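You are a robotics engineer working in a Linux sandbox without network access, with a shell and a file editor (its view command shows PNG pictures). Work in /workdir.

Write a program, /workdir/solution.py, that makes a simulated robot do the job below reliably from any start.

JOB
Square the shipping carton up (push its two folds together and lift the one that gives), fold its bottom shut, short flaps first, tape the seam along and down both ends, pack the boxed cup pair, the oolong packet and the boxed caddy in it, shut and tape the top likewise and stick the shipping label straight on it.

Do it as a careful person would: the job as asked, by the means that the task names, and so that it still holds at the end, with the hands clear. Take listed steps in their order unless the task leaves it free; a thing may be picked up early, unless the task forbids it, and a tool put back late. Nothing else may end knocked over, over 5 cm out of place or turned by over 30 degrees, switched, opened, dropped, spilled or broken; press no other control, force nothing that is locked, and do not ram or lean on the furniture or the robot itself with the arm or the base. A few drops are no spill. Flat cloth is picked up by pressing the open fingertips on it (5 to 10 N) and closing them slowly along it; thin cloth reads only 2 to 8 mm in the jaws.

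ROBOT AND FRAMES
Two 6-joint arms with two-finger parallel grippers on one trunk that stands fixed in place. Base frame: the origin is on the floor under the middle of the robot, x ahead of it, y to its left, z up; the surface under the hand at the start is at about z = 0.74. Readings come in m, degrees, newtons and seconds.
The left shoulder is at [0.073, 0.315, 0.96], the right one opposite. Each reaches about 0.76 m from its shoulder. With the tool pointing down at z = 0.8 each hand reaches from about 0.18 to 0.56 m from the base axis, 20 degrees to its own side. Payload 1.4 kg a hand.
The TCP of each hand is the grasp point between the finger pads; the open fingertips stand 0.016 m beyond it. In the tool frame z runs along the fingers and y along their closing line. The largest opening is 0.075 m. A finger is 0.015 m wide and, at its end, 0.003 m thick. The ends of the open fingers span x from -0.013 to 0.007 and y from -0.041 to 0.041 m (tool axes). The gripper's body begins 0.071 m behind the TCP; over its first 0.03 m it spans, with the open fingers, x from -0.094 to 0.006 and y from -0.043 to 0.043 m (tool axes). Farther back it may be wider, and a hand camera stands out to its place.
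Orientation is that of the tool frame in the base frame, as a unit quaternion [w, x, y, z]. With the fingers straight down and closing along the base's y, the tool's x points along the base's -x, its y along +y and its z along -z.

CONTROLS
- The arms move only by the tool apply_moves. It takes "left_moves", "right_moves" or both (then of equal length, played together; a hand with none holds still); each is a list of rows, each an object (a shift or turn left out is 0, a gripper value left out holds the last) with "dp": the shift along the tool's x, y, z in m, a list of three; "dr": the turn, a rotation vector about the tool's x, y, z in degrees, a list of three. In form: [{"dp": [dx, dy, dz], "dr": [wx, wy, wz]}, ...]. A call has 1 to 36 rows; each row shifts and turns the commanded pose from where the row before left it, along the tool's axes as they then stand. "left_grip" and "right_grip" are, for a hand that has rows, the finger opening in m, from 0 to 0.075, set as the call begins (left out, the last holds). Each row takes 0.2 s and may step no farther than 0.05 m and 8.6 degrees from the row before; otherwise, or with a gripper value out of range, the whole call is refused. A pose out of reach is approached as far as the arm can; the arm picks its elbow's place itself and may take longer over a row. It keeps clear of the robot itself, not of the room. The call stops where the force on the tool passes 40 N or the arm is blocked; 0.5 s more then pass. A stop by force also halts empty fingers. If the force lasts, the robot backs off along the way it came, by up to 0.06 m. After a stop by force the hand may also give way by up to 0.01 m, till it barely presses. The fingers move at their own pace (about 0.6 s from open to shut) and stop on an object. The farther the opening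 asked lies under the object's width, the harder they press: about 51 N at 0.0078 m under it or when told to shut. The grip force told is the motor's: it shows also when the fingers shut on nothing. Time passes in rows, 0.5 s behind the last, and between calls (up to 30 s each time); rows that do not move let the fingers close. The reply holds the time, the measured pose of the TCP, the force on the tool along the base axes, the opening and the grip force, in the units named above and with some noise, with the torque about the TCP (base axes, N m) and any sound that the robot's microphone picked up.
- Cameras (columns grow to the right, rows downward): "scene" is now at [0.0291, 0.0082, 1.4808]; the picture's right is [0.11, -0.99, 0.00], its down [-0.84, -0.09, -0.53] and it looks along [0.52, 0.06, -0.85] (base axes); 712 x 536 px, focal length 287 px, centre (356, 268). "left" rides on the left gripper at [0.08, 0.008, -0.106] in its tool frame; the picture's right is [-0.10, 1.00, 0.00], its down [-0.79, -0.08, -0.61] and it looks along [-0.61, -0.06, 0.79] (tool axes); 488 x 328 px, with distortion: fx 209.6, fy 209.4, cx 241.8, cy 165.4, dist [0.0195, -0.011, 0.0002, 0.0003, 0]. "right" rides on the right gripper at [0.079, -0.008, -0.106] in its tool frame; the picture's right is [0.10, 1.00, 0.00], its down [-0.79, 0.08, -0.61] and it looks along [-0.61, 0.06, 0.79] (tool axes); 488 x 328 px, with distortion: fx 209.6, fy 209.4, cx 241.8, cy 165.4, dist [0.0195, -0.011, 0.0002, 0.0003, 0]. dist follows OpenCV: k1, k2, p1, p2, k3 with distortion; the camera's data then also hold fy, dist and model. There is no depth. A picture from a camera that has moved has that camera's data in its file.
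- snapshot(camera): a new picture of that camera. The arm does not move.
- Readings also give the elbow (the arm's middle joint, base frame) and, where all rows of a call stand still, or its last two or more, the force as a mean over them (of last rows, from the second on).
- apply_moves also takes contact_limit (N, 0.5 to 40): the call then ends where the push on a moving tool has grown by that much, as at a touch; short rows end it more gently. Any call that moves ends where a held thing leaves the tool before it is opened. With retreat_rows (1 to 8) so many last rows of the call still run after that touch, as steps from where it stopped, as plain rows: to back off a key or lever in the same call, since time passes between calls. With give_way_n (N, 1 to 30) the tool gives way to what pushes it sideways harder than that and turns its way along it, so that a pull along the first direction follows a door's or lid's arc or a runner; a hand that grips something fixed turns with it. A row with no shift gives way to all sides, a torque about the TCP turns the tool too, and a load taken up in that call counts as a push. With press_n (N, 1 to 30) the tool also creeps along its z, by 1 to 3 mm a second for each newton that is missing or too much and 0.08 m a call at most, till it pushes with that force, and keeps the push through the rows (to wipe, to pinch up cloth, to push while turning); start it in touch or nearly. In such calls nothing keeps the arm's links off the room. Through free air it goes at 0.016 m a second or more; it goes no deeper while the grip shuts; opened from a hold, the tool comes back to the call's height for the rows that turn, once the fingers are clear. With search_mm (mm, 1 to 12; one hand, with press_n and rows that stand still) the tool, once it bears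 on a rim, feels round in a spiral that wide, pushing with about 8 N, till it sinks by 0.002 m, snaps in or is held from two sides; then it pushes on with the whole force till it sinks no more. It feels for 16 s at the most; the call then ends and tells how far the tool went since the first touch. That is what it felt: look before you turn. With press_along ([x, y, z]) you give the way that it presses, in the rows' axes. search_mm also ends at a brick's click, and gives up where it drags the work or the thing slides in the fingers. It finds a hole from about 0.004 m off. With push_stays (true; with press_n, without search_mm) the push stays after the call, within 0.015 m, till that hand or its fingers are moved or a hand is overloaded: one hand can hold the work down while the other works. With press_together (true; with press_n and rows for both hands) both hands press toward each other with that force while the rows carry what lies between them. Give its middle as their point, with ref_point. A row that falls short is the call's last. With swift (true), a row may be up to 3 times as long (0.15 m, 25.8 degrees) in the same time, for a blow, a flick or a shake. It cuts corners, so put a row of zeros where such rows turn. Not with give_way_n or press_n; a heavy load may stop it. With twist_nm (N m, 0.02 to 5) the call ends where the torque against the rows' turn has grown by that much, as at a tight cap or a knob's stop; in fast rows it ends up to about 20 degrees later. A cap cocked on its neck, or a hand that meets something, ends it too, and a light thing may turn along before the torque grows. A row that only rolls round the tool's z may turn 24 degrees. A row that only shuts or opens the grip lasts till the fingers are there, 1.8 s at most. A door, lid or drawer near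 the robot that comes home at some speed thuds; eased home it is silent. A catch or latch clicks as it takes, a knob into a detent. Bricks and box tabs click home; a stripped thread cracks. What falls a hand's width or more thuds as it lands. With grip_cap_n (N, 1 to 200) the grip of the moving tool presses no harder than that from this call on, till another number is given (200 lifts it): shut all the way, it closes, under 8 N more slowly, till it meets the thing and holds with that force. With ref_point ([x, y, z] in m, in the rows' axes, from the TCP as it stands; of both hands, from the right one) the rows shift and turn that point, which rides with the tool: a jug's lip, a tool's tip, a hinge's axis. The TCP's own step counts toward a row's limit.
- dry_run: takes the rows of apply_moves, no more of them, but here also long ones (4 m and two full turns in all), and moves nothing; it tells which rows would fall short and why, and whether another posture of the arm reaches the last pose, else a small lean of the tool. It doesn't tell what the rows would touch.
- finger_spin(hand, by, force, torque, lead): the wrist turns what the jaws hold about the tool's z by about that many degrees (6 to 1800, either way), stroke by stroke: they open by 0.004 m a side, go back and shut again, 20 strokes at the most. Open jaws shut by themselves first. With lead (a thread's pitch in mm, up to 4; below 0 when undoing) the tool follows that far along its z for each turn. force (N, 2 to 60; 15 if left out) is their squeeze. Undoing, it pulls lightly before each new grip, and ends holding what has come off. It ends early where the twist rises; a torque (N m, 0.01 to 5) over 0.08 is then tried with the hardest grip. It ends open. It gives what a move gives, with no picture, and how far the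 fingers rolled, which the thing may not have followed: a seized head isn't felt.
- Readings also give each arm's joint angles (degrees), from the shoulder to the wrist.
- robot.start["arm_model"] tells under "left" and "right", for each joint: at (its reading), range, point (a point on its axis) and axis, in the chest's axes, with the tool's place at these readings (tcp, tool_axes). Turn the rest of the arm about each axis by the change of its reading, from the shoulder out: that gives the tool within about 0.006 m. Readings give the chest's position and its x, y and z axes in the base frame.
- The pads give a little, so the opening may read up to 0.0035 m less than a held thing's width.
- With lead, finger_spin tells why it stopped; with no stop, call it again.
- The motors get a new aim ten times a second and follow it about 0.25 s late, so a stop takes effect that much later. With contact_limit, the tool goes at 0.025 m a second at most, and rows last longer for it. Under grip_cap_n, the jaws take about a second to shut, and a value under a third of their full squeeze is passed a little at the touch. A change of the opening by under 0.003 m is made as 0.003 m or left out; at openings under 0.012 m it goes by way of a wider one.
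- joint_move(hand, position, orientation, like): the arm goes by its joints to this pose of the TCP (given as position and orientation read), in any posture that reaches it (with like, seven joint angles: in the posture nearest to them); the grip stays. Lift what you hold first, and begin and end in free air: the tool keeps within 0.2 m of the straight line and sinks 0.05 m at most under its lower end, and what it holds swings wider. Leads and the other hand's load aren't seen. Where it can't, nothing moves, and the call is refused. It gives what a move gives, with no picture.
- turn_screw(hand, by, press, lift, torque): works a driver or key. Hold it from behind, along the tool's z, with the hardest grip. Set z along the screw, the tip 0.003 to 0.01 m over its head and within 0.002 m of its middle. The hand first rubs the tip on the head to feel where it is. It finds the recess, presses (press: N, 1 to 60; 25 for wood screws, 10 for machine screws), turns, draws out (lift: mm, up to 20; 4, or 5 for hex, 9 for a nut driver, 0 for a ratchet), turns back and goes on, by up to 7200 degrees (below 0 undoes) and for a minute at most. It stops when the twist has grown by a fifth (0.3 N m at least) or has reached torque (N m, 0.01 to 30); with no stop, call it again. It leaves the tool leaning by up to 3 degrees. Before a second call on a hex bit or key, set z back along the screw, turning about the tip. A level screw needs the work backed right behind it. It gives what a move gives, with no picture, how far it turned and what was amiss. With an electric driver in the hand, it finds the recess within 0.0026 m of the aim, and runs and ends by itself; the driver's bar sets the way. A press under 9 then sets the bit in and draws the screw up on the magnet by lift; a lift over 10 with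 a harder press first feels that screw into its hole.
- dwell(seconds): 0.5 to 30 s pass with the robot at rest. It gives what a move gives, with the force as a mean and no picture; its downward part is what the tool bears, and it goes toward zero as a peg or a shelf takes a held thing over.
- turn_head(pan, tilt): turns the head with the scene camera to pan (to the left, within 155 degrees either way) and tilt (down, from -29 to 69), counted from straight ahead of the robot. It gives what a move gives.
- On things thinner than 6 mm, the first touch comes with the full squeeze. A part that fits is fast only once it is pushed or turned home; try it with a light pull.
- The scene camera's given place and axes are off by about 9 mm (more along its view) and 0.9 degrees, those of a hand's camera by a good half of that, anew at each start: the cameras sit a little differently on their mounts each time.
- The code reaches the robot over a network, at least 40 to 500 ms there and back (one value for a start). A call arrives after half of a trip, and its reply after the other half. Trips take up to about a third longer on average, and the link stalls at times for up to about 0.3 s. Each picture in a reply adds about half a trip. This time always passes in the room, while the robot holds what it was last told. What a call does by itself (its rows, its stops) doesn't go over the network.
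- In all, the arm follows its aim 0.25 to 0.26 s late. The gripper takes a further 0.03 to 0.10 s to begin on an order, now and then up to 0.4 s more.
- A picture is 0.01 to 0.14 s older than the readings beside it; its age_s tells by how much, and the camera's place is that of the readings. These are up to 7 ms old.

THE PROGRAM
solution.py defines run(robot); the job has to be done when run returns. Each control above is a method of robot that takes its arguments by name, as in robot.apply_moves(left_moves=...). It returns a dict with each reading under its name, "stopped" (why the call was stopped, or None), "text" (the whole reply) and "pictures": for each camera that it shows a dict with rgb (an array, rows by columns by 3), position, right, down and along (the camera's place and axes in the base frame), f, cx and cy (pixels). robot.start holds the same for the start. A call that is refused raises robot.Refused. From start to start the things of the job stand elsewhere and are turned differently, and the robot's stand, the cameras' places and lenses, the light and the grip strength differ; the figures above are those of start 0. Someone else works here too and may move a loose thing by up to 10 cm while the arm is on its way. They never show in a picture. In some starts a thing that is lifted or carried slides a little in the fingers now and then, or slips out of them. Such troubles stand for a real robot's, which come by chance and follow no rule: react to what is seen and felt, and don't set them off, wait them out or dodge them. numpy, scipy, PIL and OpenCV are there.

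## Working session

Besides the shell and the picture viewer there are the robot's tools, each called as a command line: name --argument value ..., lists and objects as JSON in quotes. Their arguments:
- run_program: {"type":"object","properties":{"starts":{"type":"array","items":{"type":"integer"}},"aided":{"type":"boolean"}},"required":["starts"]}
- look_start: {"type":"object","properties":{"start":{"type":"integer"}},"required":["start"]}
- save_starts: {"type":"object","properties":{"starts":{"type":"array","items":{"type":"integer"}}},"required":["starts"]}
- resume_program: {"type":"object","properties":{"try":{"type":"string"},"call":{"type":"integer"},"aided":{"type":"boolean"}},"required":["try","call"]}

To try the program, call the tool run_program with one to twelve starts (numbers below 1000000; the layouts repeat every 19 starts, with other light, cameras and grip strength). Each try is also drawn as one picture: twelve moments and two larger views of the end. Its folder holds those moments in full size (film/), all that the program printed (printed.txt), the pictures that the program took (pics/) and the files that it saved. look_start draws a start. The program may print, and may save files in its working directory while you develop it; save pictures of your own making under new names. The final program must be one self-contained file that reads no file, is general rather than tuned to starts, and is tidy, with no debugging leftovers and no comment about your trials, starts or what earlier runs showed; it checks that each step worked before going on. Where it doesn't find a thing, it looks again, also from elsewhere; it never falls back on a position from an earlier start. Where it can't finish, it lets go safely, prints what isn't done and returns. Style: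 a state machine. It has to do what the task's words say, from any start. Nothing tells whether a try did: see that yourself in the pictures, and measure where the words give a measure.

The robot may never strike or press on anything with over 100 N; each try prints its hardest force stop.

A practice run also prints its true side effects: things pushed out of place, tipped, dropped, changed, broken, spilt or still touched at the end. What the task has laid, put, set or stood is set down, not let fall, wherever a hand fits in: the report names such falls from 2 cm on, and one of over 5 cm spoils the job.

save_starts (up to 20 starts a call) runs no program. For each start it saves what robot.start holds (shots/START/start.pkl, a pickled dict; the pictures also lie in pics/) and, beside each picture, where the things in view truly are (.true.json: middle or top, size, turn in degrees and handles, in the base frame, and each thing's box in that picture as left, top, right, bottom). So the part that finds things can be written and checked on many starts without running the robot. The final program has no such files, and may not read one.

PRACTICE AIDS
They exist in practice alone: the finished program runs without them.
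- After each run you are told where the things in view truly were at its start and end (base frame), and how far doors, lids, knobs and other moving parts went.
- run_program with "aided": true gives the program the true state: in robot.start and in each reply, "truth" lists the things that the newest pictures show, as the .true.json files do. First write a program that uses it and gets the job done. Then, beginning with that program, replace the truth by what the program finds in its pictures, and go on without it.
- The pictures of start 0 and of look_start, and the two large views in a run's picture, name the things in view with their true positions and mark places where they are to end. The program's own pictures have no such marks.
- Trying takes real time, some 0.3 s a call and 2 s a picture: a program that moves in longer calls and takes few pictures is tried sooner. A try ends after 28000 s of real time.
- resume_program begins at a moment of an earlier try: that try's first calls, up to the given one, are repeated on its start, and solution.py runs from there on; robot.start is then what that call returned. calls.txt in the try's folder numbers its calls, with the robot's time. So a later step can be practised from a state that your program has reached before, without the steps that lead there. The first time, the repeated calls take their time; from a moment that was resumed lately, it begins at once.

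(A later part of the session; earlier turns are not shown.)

```bash
cd /workdir && ls && wc -l src/* && cat src/p1* src/p2*
```

```text
__pycache__
an.sh
build.sh
cal1.py
cal2.py
cal3.py
cal4.py
cap.py
ck.py
ctx.sh
dev.sh
e.py
e1.py
e10.py
e11.py
e12.py
e13.py
e14.py
e15.py
e16.py
e17.py
e18.py
e19.py
e2.py
e20.py
e21.py
e22.py
e23.py
e24.py
e25.py
e26.py
e27.py
e28.py
e29.py
e3.py
e30.py
e31.py
e32.py
e33.py
e34.py
e35.py
e36.py
e37.py
e38.py
e4.py
e5.py
e6.py
e7.py
e8.py
e9.py
ed.py
fit.py
fit2.py
grid.py
hc.py
kin.py
last.sh
lay.py
lg.sh
lib0.py
lib1.py
lib2.py
load.py
m.sh
maps.txt
mk.sh
mock.py
mock2.py
mock3.py
mont.py
pics
po.sh
rect.py
replay.py
rt.sh
runs
sf2.py
sf3.py
sf4.py
sf5.py
sf6.py
sf7.py
sfm.py
shots
show.sh
solution.py
src
start0
t.py
tmp
why.py
   243 src/p1_geometry.py
   276 src/p2_arms.py
   273 src/p3_calib.py
   380 src/p4_things.py
   105 src/p5_bench.py
   150 src/p6_poses.py
   202 src/p7_plan.py
   387 src/p8_worker.py
   574 src/p9_job.py
   133 src/x_dev.py
  2723 total
"""Set up, pack, tape and label a shipping carton with two arms.

The program first calibrates arms and cameras against each other and maps the table.  A state
machine (class Job) then works through the steps; each state looks, acts, checks its result and
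names the next state.  Lengths are in m, angles in degrees, forces in N.  A pose is a pair
(position, rotation matrix) in the base frame.
"""
import collections
import contextlib
import copy
import itertools
import math
import re

import cv2
import numpy as np
from scipy import ndimage
from scipy.linalg import block_diag
from scipy.sparse.csgraph import connected_components
from scipy.spatial.transform import Rotation

# ---------------------------------------------------------------- geometry

HANDS = ('left', 'right')
SIDE = {'left': 1, 'right': -1}
OTHER = {'left': 'right', 'right': 'left'}
TABLE = .74
EYE = np.eye(3)


class Setback(Exception):
    """A step did not work; the state machine looks again and decides how to go on."""
    weight = 1


class Mishap(Setback):
    """A thing was moved or has slipped, which says little about the step."""
    weight = .3


def vec(*x):
    return np.array(x, float)


def unit(v):
    return np.asarray(v, float) / np.linalg.norm(v)


def sin(a):
    return math.sin(math.radians(a))


def cos(a):
    return math.cos(math.radians(a))


def acos(x):
    return math.degrees(math.acos(min(1, max(-1, x))))


def wrap(a, period=360):
    return (a + period / 2) % period - period / 2


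def Rx(a):
    return vec([1, 0, 0], [0, cos(a), -sin(a)], [0, sin(a), cos(a)])


def Ry(a):
    return vec([cos(a), 0, sin(a)], [0, 1, 0], [-sin(a), 0, cos(a)])


def Rz(a):
    return vec([cos(a), -sin(a), 0], [sin(a), cos(a), 0], [0, 0, 1])


def rotvec(R):
    return Rotation.from_matrix(R).as_rotvec(degrees=True)


def rotmat(v):
    return cv2.Rodrigues(np.radians(v))[0]


def heading(v):
    return math.degrees(math.atan2(v[1], v[0]))


def frame(x, y, yaw, z=0.):
    return vec(x, y, z), Rz(yaw)


def on(F, pose):
    """A pose given in the frame F, in the base frame."""
    return F[0] + F[1] @ pose[0], F[1] @ pose[1]


def inverse(F):
    return -F[1].T @ F[0], F[1].T


def shifted(pose, d):
    return pose[0] + d, pose[1]


def raised(pose, dz):
    return shifted(pose, vec(0, 0, dz))


def blend(a, b, n):
    """n even steps from pose a to pose b."""
    turn = rotvec(a[1].T @ b[1])
    return [(a[0] + (b[0] - a[0]) * k / n, a[1] @ rotmat(turn * k / n)) for k in range(1, n + 1)]


def apart(a, b, step, turn):
    """How far two poses lie apart, in units of a step or a turn."""
    return max(np.linalg.norm(b[0] - a[0]) / step, acos((np.trace(a[1].T @ b[1]) - 1) / 2) / turn)


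def steps(a, b, step, turn):
    return max(1, math.ceil(apart(a, b, step, turn)))


# ---------------------------------------------------------------- arm model

DOWN = np.diag([-1., 1, -1])
TIP = vec(-.003, 0, .016)
WRIST_TO_TCP = vec(.044, 0, .1663)
UPPER_ARM, FOREARM, WRIST_LINK = .264, vec(-.06, 0, .245), .074
LIMITS = vec([-148, 173], [-88, 118], [2, 175], [-88, 88], [2, 178], [-118, 118])
STIFFNESS = vec(80, 80, 80, 10, 10, 10)        # N m per radian


def pointing(azimuth, tilt):
    """Fingers tilted from straight down toward an azimuth, with the camera on the lower side."""
    return Rz(azimuth) @ Ry(-tilt) @ DOWN


def tips(p, R, point=TIP):
    """The TCP's pose that puts a point of the tool (the fingertips) at p."""
    return np.asarray(p, float) - R @ point, R


# Balls (x, y, z, radius) that cover the links.
FINGER = vec(*[(x, y, z, r) for xs, y, z, r in (((.002, -.008), .001, .012, .004),
                                                ((0, -.016, -.032), .004, -.008, .006),
                                                ((-.002, -.027, -.052), .008, -.032, .01),
                                                ((-.004, -.04, -.075), .014, -.058, .014)) for x in xs])
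PALM = vec(*[(x, y, -.082, .019) for x in (-.074, -.04, -.006) for y in (-.028, .028)], (-.044, 0, -.118, .034))
CAMERA_POST = vec((.02, .01, -.118, .012), (.05, .011, -.117, .011), (.088, .012, -.118, .02))
UPPER = vec(*[(0, 0, z, r) for z, r in ((.09, .046), (.15, .048), (.21, .066), (.264, .064))])
FORE = vec(*[(-.06, 0, z, r) for z, r in ((.03, .042), (.1, .034), (.17, .032), (.245, .04))])
WRIST = vec((0, 0, .03, .034), (0, 0, .074, .036), (-.056, 0, .07, .034))


class Chain:
    """The links and joints of one arm."""

    def __init__(self, hand):
        self.side, self.base, self.limits = SIDE[hand], frame(.06, .3 * SIDE[hand], 0, .96), LIMITS

    def links(self, q):
        """Frames of the upper arm, forearm, wrist link and tool."""
        s = self.side
        R1 = self.base[1] @ Rz(-s * q[0])
        p1, R2 = self.base[0] + .02 * R1[:, 0], R1 @ Ry(q[1])
        p2, R3 = p1 + UPPER_ARM * R2[:, 2], R2 @ Ry(q[2])
        p3, R4 = p2 + R3 @ FOREARM, R3 @ Ry(q[3])
        R = R4 @ Rx(-s * q[4]) @ Ry(q[5]) @ Rx(90 * s)
        return (p1, R2), (p2, R3), (p3, R4), (p3 + WRIST_LINK * R4[:, 2] + R @ WRIST_TO_TCP, R)

    def fk(self, q):
        return self.links(q)[3]

    def ik(self, pose):
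        """Joint angles for a pose, and the margin to the nearest limit (degrees, or mm of reach)."""
        s, (p, R) = self.side, on(inverse(self.base), pose)
        w = p - R @ WRIST_TO_TCP
        azimuth = heading(w)
        M = Rz(-azimuth) @ R @ Rx(-90 * s)
        pitch = (heading((-s * M[2, 1], -s * M[0, 1])) + 60) % 360 - 60
        r, z = math.hypot(w[0], w[1]) - .02 - WRIST_LINK * sin(pitch), w[2] - WRIST_LINK * cos(pitch)
        a, b, d = UPPER_ARM, math.hypot(*FOREARM), math.hypot(r, z)
        bend = acos((d * d - a * a - b * b) / (2 * a * b))
        q2 = heading((z, r)) - heading((a + b * cos(bend), b * sin(bend)))
        q3 = bend + heading((FOREARM[2], -FOREARM[0]))
        q = vec(-s * azimuth, q2, q3, pitch - q2 - q3, acos(M[1, 1]), heading((s * M[1, 2], -s * M[1, 0])))
        return q, min((q - self.limits[:, 0]).min(), (self.limits[:, 1] - q).min(), (a + b - d) * 1000)

    def torques(self, q, force, point):
        """Joint torques of a force at a point of the tool."""
        upper, fore, wrist, tool = self.links(q)
        s, centre = self.side, wrist[0] + WRIST_LINK * wrist[1][:, 2]
        axes = vec(-s * self.base[1][:, 2], upper[1][:, 1], fore[1][:, 1], wrist[1][:, 1], -s * wrist[1][:, 0],
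                   -s * tool[1][:, 2])
        places = vec(self.base[0], upper[0], fore[0], wrist[0], centre, centre)
        return (np.cross(tool[0] + tool[1] @ point - places, force) * axes).sum(1)

    def ball_groups(self, q, width):
        """Balls that cover the arm and its hand, in convex groups."""
        upper, fore, wrist, tool = self.links(q)
        finger = FINGER + (0, width / 2, 0, 0)
        return [placed(F, b) for F, b in ((upper, UPPER), (fore, FORE), (wrist, WRIST), (tool, PALM), (tool, finger),
                                          (tool, finger * (1, -1, 1, 1)), (tool, CAMERA_POST * (1, self.side, 1, 1)))]


def placed(F, spheres):
    out = spheres.copy()
    out[:, :3] = F[0] + spheres[:, :3] @ F[1].T
    return out


def box(F, low, high):
    """An obstacle: the box between two corners given in the frame F."""
    low, high = vec(*low), vec(*high)
    return F[0] + F[1] @ (low + high) / 2, F[1], (high - low) / 2


def corners(obstacle):
    centre, axes, half = obstacle
    return centre + vec(*itertools.product((-1, 1), repeat=3)) * half @ axes.T


class Room:
    """Obstacles: boxes, and perhaps a function that gives the distance of points from further ones."""

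    def __init__(self, boxes, field=None):
        self.boxes, self.field = boxes, field
        self.centres, self.axes, self.halves = (np.array(x) for x in zip(*boxes))

    def __add__(self, boxes):
        return Room(self.boxes + boxes, self.field)

    def gap(self, spheres):
        """The least distance of balls from the obstacles."""
        d = np.abs((spheres[None, :, :3] - self.centres[:, None]) @ self.axes) - self.halves[:, None]
        d = (np.sqrt((np.maximum(d, 0) ** 2).sum(2)) + np.minimum(d.max(2), 0)).min(0)
        return ((np.minimum(d, self.field(spheres[:, :3])) if self.field else d) - spheres[:, 3]).min()


def ball_gap(a, b):
    return (np.linalg.norm(a[:, None, :3] - b[None, :, :3], axis=2) - a[:, None, 3] - b[None, :, 3]).min()

# ---------------------------------------------------------------- arm control

BASE = frame(0, 0, 0)
PLATE = box(BASE, (-.2, -.56, .8), (.178, .56, .862))
BODY = Room([PLATE, box(BASE, (-.06, -.028, .8), (.002, .028, 1.6))])
SAG = vec(0, 1.3, .2, 3, 7, 0)                 # degrees that a link droops for each metre of lever
TABLE_TOP = box(BASE, (-1, -1, 0), (1, 1, TABLE))
REST = vec(-35, -20, 120, 70, 90, 0)


class Arm(Chain):
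    """What is known about one arm: where it is meant to be, and how it errs."""

    def __init__(self, name):
        super().__init__(name)
        self.name, self.nominal = name, Chain(name)
        self.offset = np.zeros(6)              # true minus read joint angles
        self.backlash = vec(.18, .03, .03, .02, .07, .03)
        self.friction = vec(.35, 1.3, .95, .9, .85, .85)   # degrees that a joint trails its command
        self.lead = np.zeros(6)                # the way that each joint last turned, -1 to 1
        self.trim = np.zeros(6)
        self.push = np.zeros(3)
        self.point = TIP                       # where on the tool the push acts
        self.load = None                       # balls that cover what the hand holds
        self.weight = 0.                       # the part of its weight that the arm bears
        self.adrift = False                    # whether a stop has left the command known only roughly
        self.read = self.width = self.opening = self.aim = self.command = None

    def error(self, q):
        return self.offset - self.backlash * self.lead + SAG * self.torques(q, (0, 0, -1), (-.04, 0, -.13))

    @property
    def q(self):
        return self.read + self.error(self.read)

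    @property
    def pose(self):
        return self.fk(self.q)

    def balls(self, q=None):
        q = self.q if q is None else q
        held = [] if self.load is None else [placed(self.fk(q), self.load)]
        return np.vstack(self.ball_groups(q, max(self.width, self.opening)) + held)

    def nearest(self, pose_of, units, need=6, span=8):
        """The pose nearest to pose_of(0, 0) that the arm reaches well, clear of the robot's body."""
        best = None
        for i, j in sorted(itertools.product(range(-span, span + 1), repeat=2), key=lambda k: math.hypot(*k)):
            pose = pose_of(i * units[0], j * units[1])
            q, margin = self.ik(pose)
            if margin > 0 and pose[0][0] < .35:
                margin = min(margin, 600 * BODY.gap(np.vstack(self.ball_groups(q, 0)[1:])))
            if margin >= need:
                return pose
            if best is None or margin > best[0]:
                best = margin, pose
        return best[1]

    def rebase(self):
        """Go on from where the arm has come to rest."""
        self.aim, self.command, self.push, self.trim = self.pose, self.nominal.fk(self.read), np.zeros(3), np.zeros(6)

    def command_for(self, q, before, push):
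        """The pose to command so that the arm truly stands at q and pushes as asked."""
        self.lead += (np.sign(q - before) - self.lead) * np.minimum(1, abs(q - before) / .12)
        torques = self.torques(q, push, self.point)
        if self.load is not None:
            torques += self.torques(q, (0, 0, self.weight), self.load[:, :3].mean(0))
        q = q - self.error(q) + self.lead * self.friction + self.trim + np.degrees(torques / STIFFNESS)
        return self.nominal.fk(np.clip(q, LIMITS[:, 0] + .5, LIMITS[:, 1] - .5))


class Arms:
    """Moves both arms to true poses, with feed-forward for friction, backlash and pushes."""

    def __init__(self, robot):
        self.robot = robot
        self.arm = {h: Arm(h) for h in HANDS}
        self.heard, self.stopped = [], None
        self.note(robot.start)
        for arm in self.arm.values():
            arm.opening = arm.width
            arm.rebase()

    def __getitem__(self, hand):
        return self.arm[hand]

    def note(self, reply):
        for h, arm in self.arm.items():
            arm.read, arm.width = np.delete(reply[h + '_joint angles'], 2), reply[h + '_width']
        for sounds in re.findall(r'heard: (.*)', reply['text']):
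            self.heard += re.findall(r'\w+', sounds)
        return reply

    def wait(self, seconds):
        self.note(self.robot.dwell(seconds=seconds))

    def play(self, paths, grip=None, push=None, hold=1, **options):
        """Run equally long lists of poses; pushes are ramped over them.  False if cut short."""
        count, push = len(next(iter(paths.values()))), push or {}
        rows = {h: [self[h].command] for h in paths}
        before = {h: self[h].ik(self[h].aim)[0] for h in paths}
        for k in [*range(count)] + [count - 1] * hold:
            goal = {}
            for h, path in paths.items():
                arm, (q, margin) = self[h], self[h].ik(path[k])
                if margin < -4:
                    raise Setback(f'a pose is out of the {h} arm\'s reach')
                force = arm.push + (push.get(h, arm.push) - arm.push) * (k + 1) / count
                goal[h], before[h] = arm.command_for(q, before[h], force), q
            n = max(steps(rows[h][-1], goal[h], .049, 8.5) for h in paths)
            for h in paths:
                rows[h] += blend(rows[h][-1], goal[h], n)
        for h, path in paths.items():
            self[h].aim, self[h].push = path[-1], vec(*push.get(h, self[h].push))
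            self[h].opening = (grip or {}).get(h, self[h].opening)
        if not options:
            rows = {h: rows.get(h, [self[h].command] * max(map(len, rows.values()))) for h in HANDS}
        for h, width in (grip or {}).items():
            options[h + '_grip'] = float(width)
        return self.send({h: r[1:] for h, r in rows.items()}, options)

    def send(self, rows, options):
        self.stopped = None
        while left := len(next(iter(rows.values()))):
            size, call = math.ceil(left / math.ceil(left / 36)), dict(options)
            for h, path in rows.items():
                call[h + '_moves'] = [{'dp': (a[1].T @ (b[0] - a[0])).tolist(), 'dr': rotvec(a[1].T @ b[1]).tolist()}
                                      for a, b in zip([self[h].command] + path, path[:size])]
                self[h].command = path[size - 1]
            reply = self.note(self.robot.apply_moves(**call))
            short = re.findall(r'(\w+) hand out of reach', reply['text'])
            self.stopped = reply['stopped'] or ('out of reach' if short else None)
            if self.stopped:
                halted = rows if reply['stopped'] else short
                for h in halted:
                    self[h].adrift = True
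                emptied = re.search(r'in row (\d+) \((\w+) hand\): the held thing', reply['text'])
                if emptied and self[emptied[2]].load is None:
                    rows = self.rest_of(rows, min(size, int(emptied[1])) - 1)
                    continue
                for h in halted:
                    self[h].rebase()
                if emptied:
                    self[emptied[2]].load = None
                    raise Mishap(f'what the {emptied[2]} hand held has slipped out')
                return False
            rows = {h: path[size:] for h, path in rows.items()}
        return True

    def rest_of(self, rows, k):
        """The rows from the kth on, begun from where the arms have stopped."""
        for h in rows:
            self[h].command = self[h].nominal.fk(self[h].read)
        n = max(steps(self[h].command, path[k], .02, 5) for h, path in rows.items())
        return {h: blend(self[h].command, path[k], n) + path[k + 1:] for h, path in rows.items()}

    def anchor(self, hand):
        """Make the command known again, by a move by joints to where the arm stands."""
        arm = self[hand]
        place, R = arm.nominal.fk(arm.read)
        with contextlib.suppress(self.robot.Refused):
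            reply = self.note(self.robot.joint_move(hand=hand, position=place.tolist(), like=np.insert(arm.read, 2, 0).tolist(),
                                                    orientation=np.roll(Rotation.from_matrix(R).as_quat(), 1).tolist()))
            arm.rebase()
            arm.command, arm.adrift = (place, R), bool(reply['stopped'])

    def go(self, *waypoints, step=.012, turn=6, rows=1, **how):
        """Straight moves through waypoints, each a dict of poses by hand."""
        paths = {h: [self[h].aim] for h in waypoints[0]}
        for way in waypoints:
            n = max(rows, *(steps(paths[h][-1], way[h], step, turn) for h in paths))
            for h, path in paths.items():
                path += blend(path[-1], way[h], n)
        return self.play({h: path[1:] for h, path in paths.items()}, **how)

    def move(self, hand, *poses, grip=None, push=None, **how):
        """The same for one hand; without poses it stays where it is."""
        return self.go(*[{hand: pose} for pose in poses or [self[hand].aim]], grip=None if grip is None else {hand: grip},
                       push=None if push is None else {hand: push}, **how)

    def stay(self, rows=3, grip=None, push=None, **how):
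        """Change the grip or the push on the spot."""
        return self.go({h: self[h].aim for h in {**(grip or {}), **(push or {})}}, rows=rows, grip=grip, push=push, **how)

    def settle(self, *hands):
        """Take out what the joints still lack of their aim."""
        for h in hands:
            arm = self[h]
            error = arm.ik(arm.aim)[0] - arm.q
            error *= abs(error) > (.15, .35, .2, .3, .3, .3)
            arm.trim = np.clip(arm.trim + np.where(error * arm.lead > 0, 1, .5) * error, -1.5, 1.5)
            arm.lead = np.where(error != 0, np.sign(error), arm.lead)
        self.go({h: self[h].aim for h in hands})

    def route(self, hand, goal, room, other, clearance):
        """Joint angles along a free way to the goal (two trees grown toward each other), or None."""
        arm, rng, room = self[hand], np.random.default_rng(0), room + [TABLE_TOP]

        def space(spheres):
            own = 1 if arm.load is None else ball_gap(spheres[-len(arm.load):], spheres[:8])
            return min(room.gap(spheres), BODY.gap(spheres[5:]), ball_gap(spheres, other) - .01, own)

        start = arm.ik(arm.aim)[0]
        ends = [(arm.balls(q), space(arm.balls(q))) for q in (start, goal)]
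        if ends[1][1] < -.02:
            return None

        def free(q):
            spheres = arm.balls(q)
            return space(spheres) >= min(clearance, *(g - .003 + .15 * abs(spheres - s).max() for s, g in ends))

        def line(a, b):
            return np.linspace(a, b, 2 + int(abs((b - a) * (2, 2, 1.5, 1, 1, .7)).max() / 3))[1:]

        def grow(tree, target):
            way = min(tree, key=lambda w: np.linalg.norm(w[-1] - target))
            points = line(way[-1], target)
            reached = list(itertools.takewhile(free, points))
            if reached:
                tree.append(way + [reached[-1]])
            return len(reached) == len(points)

        trees, low = [[[start]], [[goal]]], np.maximum(arm.limits[:, 0] + 1, (-45, -45, 0, -90, 0, -180))
        targets = [goal] + [arm.ik(shifted(arm.fk(q), d))[0] for d in vec((0, 0, .04), (0, 0, .09), (0, 0, .16), (0, .06 * SIDE[hand], .05))
                            for q in (goal, start)]
        for k in range(500):
            target = targets[k] if k < len(targets) else rng.normal((start + goal + REST) / 3, (25, 20, 20, 35, 30, 40))
            grow(trees[k % 2], np.clip(target, low, arm.limits[:, 1] - 1))
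            if grow(trees[1 - k % 2], trees[k % 2][-1][-1]):
                stops = trees[0][-1] + trees[1][-1][-2::-1]
                way = [start] + [q for a, b in zip(stops, stops[1:]) for q in line(a, b)]
                for _ in range(40 * (k > 0)):
                    i, j = sorted(rng.integers(len(way), size=2))
                    short = list(line(way[i], way[j]))
                    if len(short) < j - i - 1 and all(map(free, short[::-3] + short)):
                        way[i + 1:j + 1] = short
                return way
        return None

    def travel(self, goals, room, grip=None, again=True):
        """Bring hands to poses through free air, together where that is safe."""
        for h in goals:
            self[h].opening = (grip or {}).get(h, self[h].opening)
            if self[h].adrift:
                self.anchor(h)
        q = {h: self[h].ik(pose)[0] for h, pose in goals.items()}
        for clearance, order in itertools.product((.018, .011, .005), itertools.permutations(goals)):
            ways, at = {}, {h: self[h].q for h in HANDS}
            for h in order:
                ways[h] = self.route(h, q[h], room, self[OTHER[h]].balls(at[OTHER[h]]), clearance)
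                at[h] = q[h]
            if None not in ways.values():
                break
        else:
            raise Setback('there is no free way for the arm')
        legs = [{h: way} for h, way in ways.items()]
        if len(legs) == 2:
            n = max(map(len, ways.values()))
            both = {h: way + way[-1:] * (n - len(way)) for h, way in ways.items()}
            gaps = [ball_gap(self['left'].balls(a), self['right'].balls(b)) for a, b in zip(both['left'], both['right'])]
            if min(gaps) >= min(.03, gaps[0], gaps[-1]):
                legs = [both]
        for leg in legs:
            for h in leg:
                self[h].trim = np.zeros(6)
            pace = 1 if any(self[h].weight > 2 for h in leg) else 2
            paths = {h: [self[h].fk(x) for x in way[pace:-1:pace] + way[-1:]] for h, way in leg.items()}
            if not self.play(paths, {h: w for h, w in (grip or {}).items() if h in leg}, {h: np.zeros(3) for h in leg}):
                if again and 'the arm was blocked;' in self.stopped:
                    return self.travel(goals, room, grip, False)
                raise Setback('the arm was stopped on its way: ' + self.stopped)

    def park(self, room, hands=HANDS):
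        self.travel({h: self[h].fk(REST) for h in hands}, room)
```

```bash
cd /workdir && cat src/p6* src/p7*
```

```text
# ---------------------------------------------------------------- hand poses for the work
# Most are given in the carton's deck frame: y along the seam to the left, x away from the robot, z up,
# with the origin in the middle at the height of the upper short flaps' hinges.

HINGE = Carton.WALL - Carton.BOARD             # from the carton's middle to those hinges
END = Carton.U + Carton.BOARD                  # from its middle to the outside of an end wall
LID = .0053                                    # from those hinges to the top of the shut carton
# the height of the carton's middle after 0 to 3 quarter turns: lying, bottom up, lying, upright
MIDDLE = TABLE + vec(.0735, .12, .0735, .0505)


def mirrored(x, y, z):
    """A vector for the left hand, and its mirror image for the right."""
    return {h: vec(x, SIDE[h] * y, z) for h in HANDS}


def pressing(arm, F, lift=0.):
    """Fingertips on the flat carton, whose middle is at F."""
    place = F[0] + F[1] @ (-.02, .11 * arm.side, .004 + lift)
    way = heading(place - arm.base[0])
    return arm.nearest(lambda turn, tilt: tips(place, pointing(way + turn, 8 + tilt)), (6, 3))


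def clamping(arm, F, out=0., lift=0., splay=22):
    """Fingertips against an end wall from above, to slide the standing carton."""
    s = arm.side
    tilt = np.interp(-s * heading(F[1][:, 0]), (-60, 0, 60), (0, 20, 38))
    return arm.nearest(lambda i, j: on(F, tips((0, s * (END + .001 + out), lift - .025),
                                               Ry(-tilt - i) @ Rx(-s * (splay + j)) @ DOWN)), (3, 1))


SPLAY, SPIN = 60, (-60, 44)                    # fingers 60 degrees from upright spin this far for a quarter turn


def spinning(hand, F, spin, out=0., lift=0.):
    """Fingertips against an end wall at F; the carton rolls with them as the hands spin."""
    s = SIDE[hand]
    return on(F, tips((0, s * (END + out), lift), Ry(-20) @ Rx(-s * SPLAY) @ DOWN @ Rz(-s * spin)))


def stop_pose(wall, lift=0., out=0.):
    """The left fingertips on the table at the left fold; wall is the frame of the long wall that lies on the table."""
    return on(wall, tips((0, Carton.U + .002 + out, .0022 + lift), Rx(-48) @ DOWN))


def at_fold(wall, angle, radius, point, lift=0.):
    """A point of the right hand at the fold that rises; far from the robot, the hand also leans forward."""
    lean = 22 * ramp(wall[0][0], .36, .46) * ramp(angle, 45, 120)
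    return on(wall, tips((0, -Carton.U - radius * cos(angle), Carton.BOARD + radius * sin(angle) + lift),
                         Ry(-lean) @ Rx(np.interp(angle, (25, 70, 108, 130), (54, 42, 42, 30))) @ DOWN, point))


def nudging(wall, angle, out=0., lift=0.):
    """The upper edge of the shut fingertips at that fold."""
    return at_fold(wall, angle, 2 * Carton.V + out, TIP + (0, .003, 0), lift)


def fork(wall, angle, back=0.):
    """The fold between the open fingers."""
    return at_fold(wall, angle, 2 * Carton.V + .004, vec(-.003, 0, np.interp(angle, (90, 118), (.004, .008)) + back))


def end_on(hand, roll, dip, forward):
    """The tool pointing in along the seam, its camera below and rolled toward the robot."""
    s = SIDE[hand]
    z = Rz(s * forward) @ Rx(s * dip) @ (0, -s, 0)
    camera = -vec(sin(roll), 0, cos(roll))
    x = unit(camera - z * (camera @ z))
    return np.column_stack([x, np.cross(z, x), z])


def blade(hand, x, y, z, roll=15, width=0., back=.04):
    """The straight edge of the lower finger, some way back from its tip, on a short flap."""
    R = end_on(hand, roll, 20, 5)
    return tips((x, SIDE[hand] * y, z), R, vec(.006, -np.sign(R[2, 1]) * (width / 2 + .003 + .2 * back), .016 - back))


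def on_flap(side, bend, y, radius, off):
    """A point just outside the far (1) or near (-1) long flap."""
    return side * (.072 - radius * sin(bend) + off * cos(bend)), y, .004 + radius * cos(bend) + off * sin(bend) / 2


def near_flap(hand, bend):
    s = SIDE[hand]
    return tips(on_flap(-1, bend, -s * .01, .056, .004), Ry(-35) @ Rx(-s * 25) @ DOWN)


def far_flap(hand, bend, y=.06):
    return tips(on_flap(1, bend, SIDE[hand] * y, .06, np.interp(bend, (0, 50), (.014, .006))), end_on(hand, 40, 25, 10),
                vec(.004, 0, .016))


def spreading(arm, F, bend, lift=0.):
    """The fingertips inside a long flap: the left ones inside the far flap, the right ones inside the near one."""
    s = arm.side
    return arm.nearest(lambda i, j: on(F, tips(on_flap(s, bend, 0, .055 + lift, -.016 if s > 0 else -.009),
                                               Ry(-15 - 15 * s - i) @ Rx(-s * (45 + j)) @ DOWN)), (2, 2))


# The gun is held from the far side for taping; the wrist reaches that grip only if the gun lies turned to the right.
TAPING_GRIP = vec(-.197, .033, -.006), Ry(-10) @ Rz(180) @ DOWN
UPRIGHT = vec([0, 0, -1], [0, -1, 0], [-1, 0, 0])


def roller(y, z, lean=0):
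    """The gun's pose with its roller in the plane of the seam, and its handle leaning to the left."""
    return vec(0, y, z), Rx(-lean) @ UPRIGHT


def bridging(z):
    """The open left fingers across the seam."""
    return tips((0, .055, z), pointing(-90, 38))


def holding_down(z):
    """The left fingertips on the far flap, beside the gun's way."""
    return tips((.054, 0, z), pointing(-143, 55))


def from_above(good, turn, tilt, aside=0., rise=.002):
    """A grip on a good, in its frame; it may be set aside toward the camera."""
    return vec(-aside * cos(turn), -aside * sin(turn), good.fixed_parts[0][:, 2].max() + rise), pointing(turn, tilt)


def on_top(good, R, lift=0.):
    """The shut fingertips on the middle of a good."""
    return tips(good.pose[0] + (0, 0, good.fixed_parts[0][:, 2].max() + lift), R)


def pinching(azimuth, pitch):
    """Fingers that close up and down, with the camera on their left."""
    return Rz(azimuth) @ Ry(pitch) @ vec([0, 0, 1], [1, 0, 0], [0, 1, 0])


LABEL_X = -.036


def laying(angle, y=0., z=0.):
    """The right hand with the label, whose free end rests on the carton."""
    return tips((LABEL_X, .05 - .087 * cos(angle) + y, LID + .002 + .087 * sin(angle) + z), pinching(90, 28))


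def rubbing(y, z):
    return tips((LABEL_X, y, LID + z), pointing(-90, 25))


# For each good: its place along the seam and above the carton's floor; the hand's azimuth, tilt and shift along it.
PACKING = {'boxed cup pair': (.04, 0, -90, -10, .017), 'oolong packet': (.04, .038, -90, -10, 0),
           'boxed caddy': (-.063, 0, 90, -12, 0)}

# ---------------------------------------------------------------- planning
# A plan is judged by its needs.  Each is a dict of poses by hand that the arms must take at once, a thing that their
# links must then keep clear of, an array of balls that must be free, a number, or further needs with a room of their
# own.  Its ease is 0 if it only just works and 1 if it has good margins.

EASIEST = 1.3
SITES = [(x, y) for x in np.arange(.3, .56, .015) for y in np.arange(-.2, .19, .015)]


def carton_pose(site, turns):
    return on(raised(site, MIDDLE[turns]), (np.zeros(3), Ry(90 * turns - 90)))


def packing_grips(name, good):
    """The grips that leave room for the hand inside the carton."""
    return [from_above(good, turn, *PACKING[name][3:], .005) for turn in range(0, 360, 90 if name == 'boxed caddy' else 180)]


def plain_grips(name, thing):
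    """Grips by which a thing can be moved over the table, each with a cost."""
    if name == 'tape gun':
        return [(.004 * abs(tilt - 15) + 2 * abs(along + .22), (vec(along, .033, -.006), pointing(0, tilt)))
                for tilt in range(-25, 36, 10) for along in (-.228, -.21, -.195)]
    return [(.004 * abs(tilt), from_above(thing, turn, tilt)) for tilt in range(-18, 55, 9)
            for turn in range(0, 360, 90 if name == 'boxed caddy' else 180)]


class Planner:
    """Chooses places and poses that the arms reach well and without touching anything."""

    def __init__(self, eyes, bench):
        self.arms, self.eyes, self.bench = eyes.arms, eyes, bench

    def moment(self, poses, room, width, work):
        """The ease of poses that the arms take at once, and the balls that cover the arms then."""
        ease, groups = 9, []
        for h, pose in poses.items():
            q, margin = self.arms[h].ik(pose)
            if margin < 0:
                return margin / 6, []
            groups.append(np.vstack(self.arms[h].ball_groups(q, width)))
            ease = min(ease, margin / 6, room.gap(groups[-1]) / .02, BODY.gap(groups[-1][5:]) / .012)
            if work:
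                ease = min(ease, work.gap(groups[-1][:11]) / .01)
        if len(groups) == 2:
            ease = min(ease, ball_gap(groups[0][:11], groups[1]) / .015, ball_gap(groups[0], groups[1][:11]) / .015)
        return ease, groups

    def judge(self, needs, room, width=.03, floor=-9):
        """The ease of a plan (or of as much of it as shows it to be below floor), and the space that it takes."""
        least, space, work = EASIEST, [], None
        for need in needs:
            if isinstance(need, Thing):
                work = Room(need.boxes())
                continue
            if isinstance(need, dict):
                (ease, balls), work = self.moment(need, room, width, work), None
            elif isinstance(need, np.ndarray):
                ease, balls = min(room.gap(need), BODY.gap(need)) / .015, [need]
                ease -= ease < 0
            elif isinstance(need, tuple):
                ease, *balls = self.judge(*need, width, floor)
            else:
                ease, balls = need, []
            least, space = min(least, ease, .7 + .3 * ease), space + balls
            if least <= floor:
                break
        return least, np.vstack(space or [np.zeros((0, 4))])

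    def choose(self, options, needs, room, width=.03, penalty=None):
        """The best of the options (cost, choice), and its ease."""
        best = -9, None, -9
        for cost, choice in sorted(options, key=lambda option: option[0]):
            if EASIEST - cost <= best[0]:
                break
            floor = best[0] + cost
            ease, space = self.judge(needs(choice), room, width, floor)
            if ease > floor and (worth := ease - cost - (penalty(space) if penalty else 0)) > best[0]:
                best = worth, choice, ease
        return best[1:]

    def footing(self, points):
        """How safely points lie over the table."""
        return self.bench.inside[cells(points)].min() / .02

    def in_the_way(self, space):
        """The goods on the table that lie in some space."""
        return [name for name in GOODS if self.bench.things[name] and Room(self.bench.things[name].boxes()).gap(space) < .02]

    def site(self, needs, here, yaws, movable=GOODS):
        """The best place for the carton: near where it is, with a heading early in yaws, and with few goods to move."""
        options = [(.1 + .03 * k + .7 * math.hypot(x - here[0][0], y - here[0][1]), frame(x, y, yaw))
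                   for k, yaw in enumerate(yaws) for x, y in SITES]
        return self.choose(options, needs, self.bench.room('carton', *movable), penalty=lambda space: .1 * len(self.in_the_way(space)))

    def grip(self, hand, name, grips, *places, room=None):
        """The best of some grips (cost, grip) on a thing where it lies and at further places."""
        pose = self.bench.things[name].pose

        def needs(grip):
            yield from ({hand: raised(on(F, grip), lift)} for F in (pose, *places) for lift in (0, .06))
            for turn in (-4, 4) * (name in GOODS):
                yield .2 + self.arms[hand].ik(raised(on(on(pose, frame(0, 0, turn)), grip), .06))[1] / 8

        return self.choose(grips, needs, room or self.bench.room(name), .075 if name in GOODS else .05)

    def plain_grip(self, hand, name, *places):
        """A grip by which a thing can be moved, and its ease; if need be, one for which the carton has to make way."""
        grips = plain_grips(name, self.bench.things[name])
        grip, ease = self.grip(hand, name, grips, *places)
        return (grip, ease) if ease > .2 else self.grip(hand, name, grips, *places, room=self.bench.room(name, 'carton'))

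    def packing_grip(self, name, room=None):
        return self.grip('left', name, [(0, grip) for grip in packing_grips(name, self.bench.things[name])], room=room)

    def parking(self, name, grip, keep_free):
        """A place to which a grip can bring a good, if possible one from which it can be packed."""
        good, room = self.bench.things[name], self.bench.room(name)
        dots, packing = good.dots(), packing_grips(name, good)

        def needs(F):
            body = placed(F, dots)
            yield self.footing(body) - .3
            yield body + (0, 0, 0, .004)
            yield from ({'left': raised(on(F, grip), lift)} for lift in (0, .06))
            yield Room(good.at(F).boxes()).gap(keep_free) / .03
            yield max(.6, *(self.judge([{'left': raised(on(F, g), lift)} for lift in (0, .06)], room, .075)[0] for g in packing))

        options = [(.6 * math.hypot(x - .33, y - .55), frame(x, y, yaw, good.pose[0][2])) for x in np.arange(.24, .6, .02)
                   for y in np.arange(.04, .6, .02) for yaw in range(0, 360, 30)]
        place, ease = self.choose(options, needs, room, .075)
        if ease < 0:
            raise Setback(f'there is no room to set the {name} down')
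        return place

    def dragging(self, name, keep_free):
        """The hand's direction and the shift by which a good can be drawn to where it is easy to grip, or None for the shift."""
        good, room = self.bench.things[name], self.bench.room(name)
        dots, grips, best = good.dots(), plain_grips(name, good), (.1, None, None)
        start = min(room.gap(placed(good.pose, dots)), BODY.gap(placed(good.pose, dots)))

        def touching(R, pose):
            return [{'left': on_top(good.at(pose), R, lift)} for lift in (0, .03)]

        def needs(shift):
            F = shifted(good.pose, shift)
            yield self.footing(placed(F, dots))
            for between in blend(good.pose, F, 4):
                yield (room.gap(placed(between, dots)) - min(start - .008, .004)) / .015
            yield from touching(R, F)
            yield self.choose(grips, lambda grip: [{'left': raised(on(F, grip), lift)} for lift in (0, .06)], room, .075)[1]
            yield max(.7, Room(good.at(F).boxes()).gap(keep_free) / .03)

        shifts = [(3 * math.hypot(x, y), vec(x, y, 0)) for x in np.arange(-.14, .13, .02) for y in np.arange(-.12, .13, .02)
                  if math.hypot(x, y) > .025]
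        for azimuths in ((-20, 0, 20, 40), (-100, -80, -60, -40), (60, 80, 100)):
            R, ease = self.choose([(.004 * tilt, pointing(azimuth, tilt)) for azimuth in azimuths for tilt in range(0, 51, 10)],
                                  lambda R: touching(R, good.pose), room, 0)
            if ease > best[0]:
                shift, further = self.choose(shifts, needs, room, 0)
                best = max(best, (min(ease, further), R, shift), key=lambda option: option[0])
            if best[0] > .6:
                break
        return best[1:]

    def gun_rests(self):
        """Places out of the carton's way where the gun can be taken by the taping grip, best first, each with its ease."""
        gun = self.bench.things['tape gun']
        (grip, _), dots = self.plain_grip('right', 'tape gun'), gun.dots()

        def needs(F):
            yield self.footing(on(F, frame(-.115, .045, 0))[0][None]) - (.5 if F is gun.pose else 1)
            for g in (TAPING_GRIP,) if F is gun.pose else (TAPING_GRIP, grip):
                yield from ({'right': raised(on(F, g), lift)} for lift in (0, .07))
            yield EASIEST if F is gun.pose else placed(F, dots)

        def cost(F):
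            return 5 * (placed(F, dots)[:, :2] @ (.6, 1)).max() + .25 * (F is not gun.pose)

        groups = [[on(frame(x, y, yaw, gun.pose[0][2]), frame(*-TAPING_GRIP[0][:2], 0)) for x in np.arange(.26, .5, .015)
                   for y in np.arange(-.42, -.15, .01)] for yaw in range(-85, -35, 7)]
        room = self.bench.room('tape gun')
        rests = [self.choose([(cost(F), F) for F in group], needs, room, .05) for group in groups + [[gun.pose]]]
        return sorted([(F, ease) for F, ease in rests if ease > -.1], key=lambda rest: cost(rest[0]) - rest[1])

    def viewpoint(self, hand, target, azimuth, elevation=30, distance=.28, **beside):
        """A pose from which a hand's camera sees a target from about the given direction, beside the other hand."""
        options = [(.012 * abs(turn) + .015 * abs(rise) + 2 * abs(further) + .002 * abs(roll),
                    (Rz(azimuth + turn) @ Ry(-elevation - rise) @ (distance + further, 0, 0), roll))
                   for turn in range(-60, 61, 15) for rise in range(-10, 41, 10) for further in (-.04, 0, .05)
                   for roll in (-60, -30, 0, 30, 60)]

        def pose_of(choice):
            return on(looking(target + choice[0], target, choice[1], 12), inverse(self.eyes.mount[hand]))

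        def needs(choice):
            yield {hand: pose_of(choice)}
            for h, pose in beside.items():
                yield ball_gap(*[self.arms[k].balls(self.arms[k].ik(p)[0]) for k, p in ((h, pose), (hand, pose_of(choice)))]) / .03

        return pose_of(self.choose(options, needs, self.bench.room() + [TABLE_TOP], .08)[0])
```

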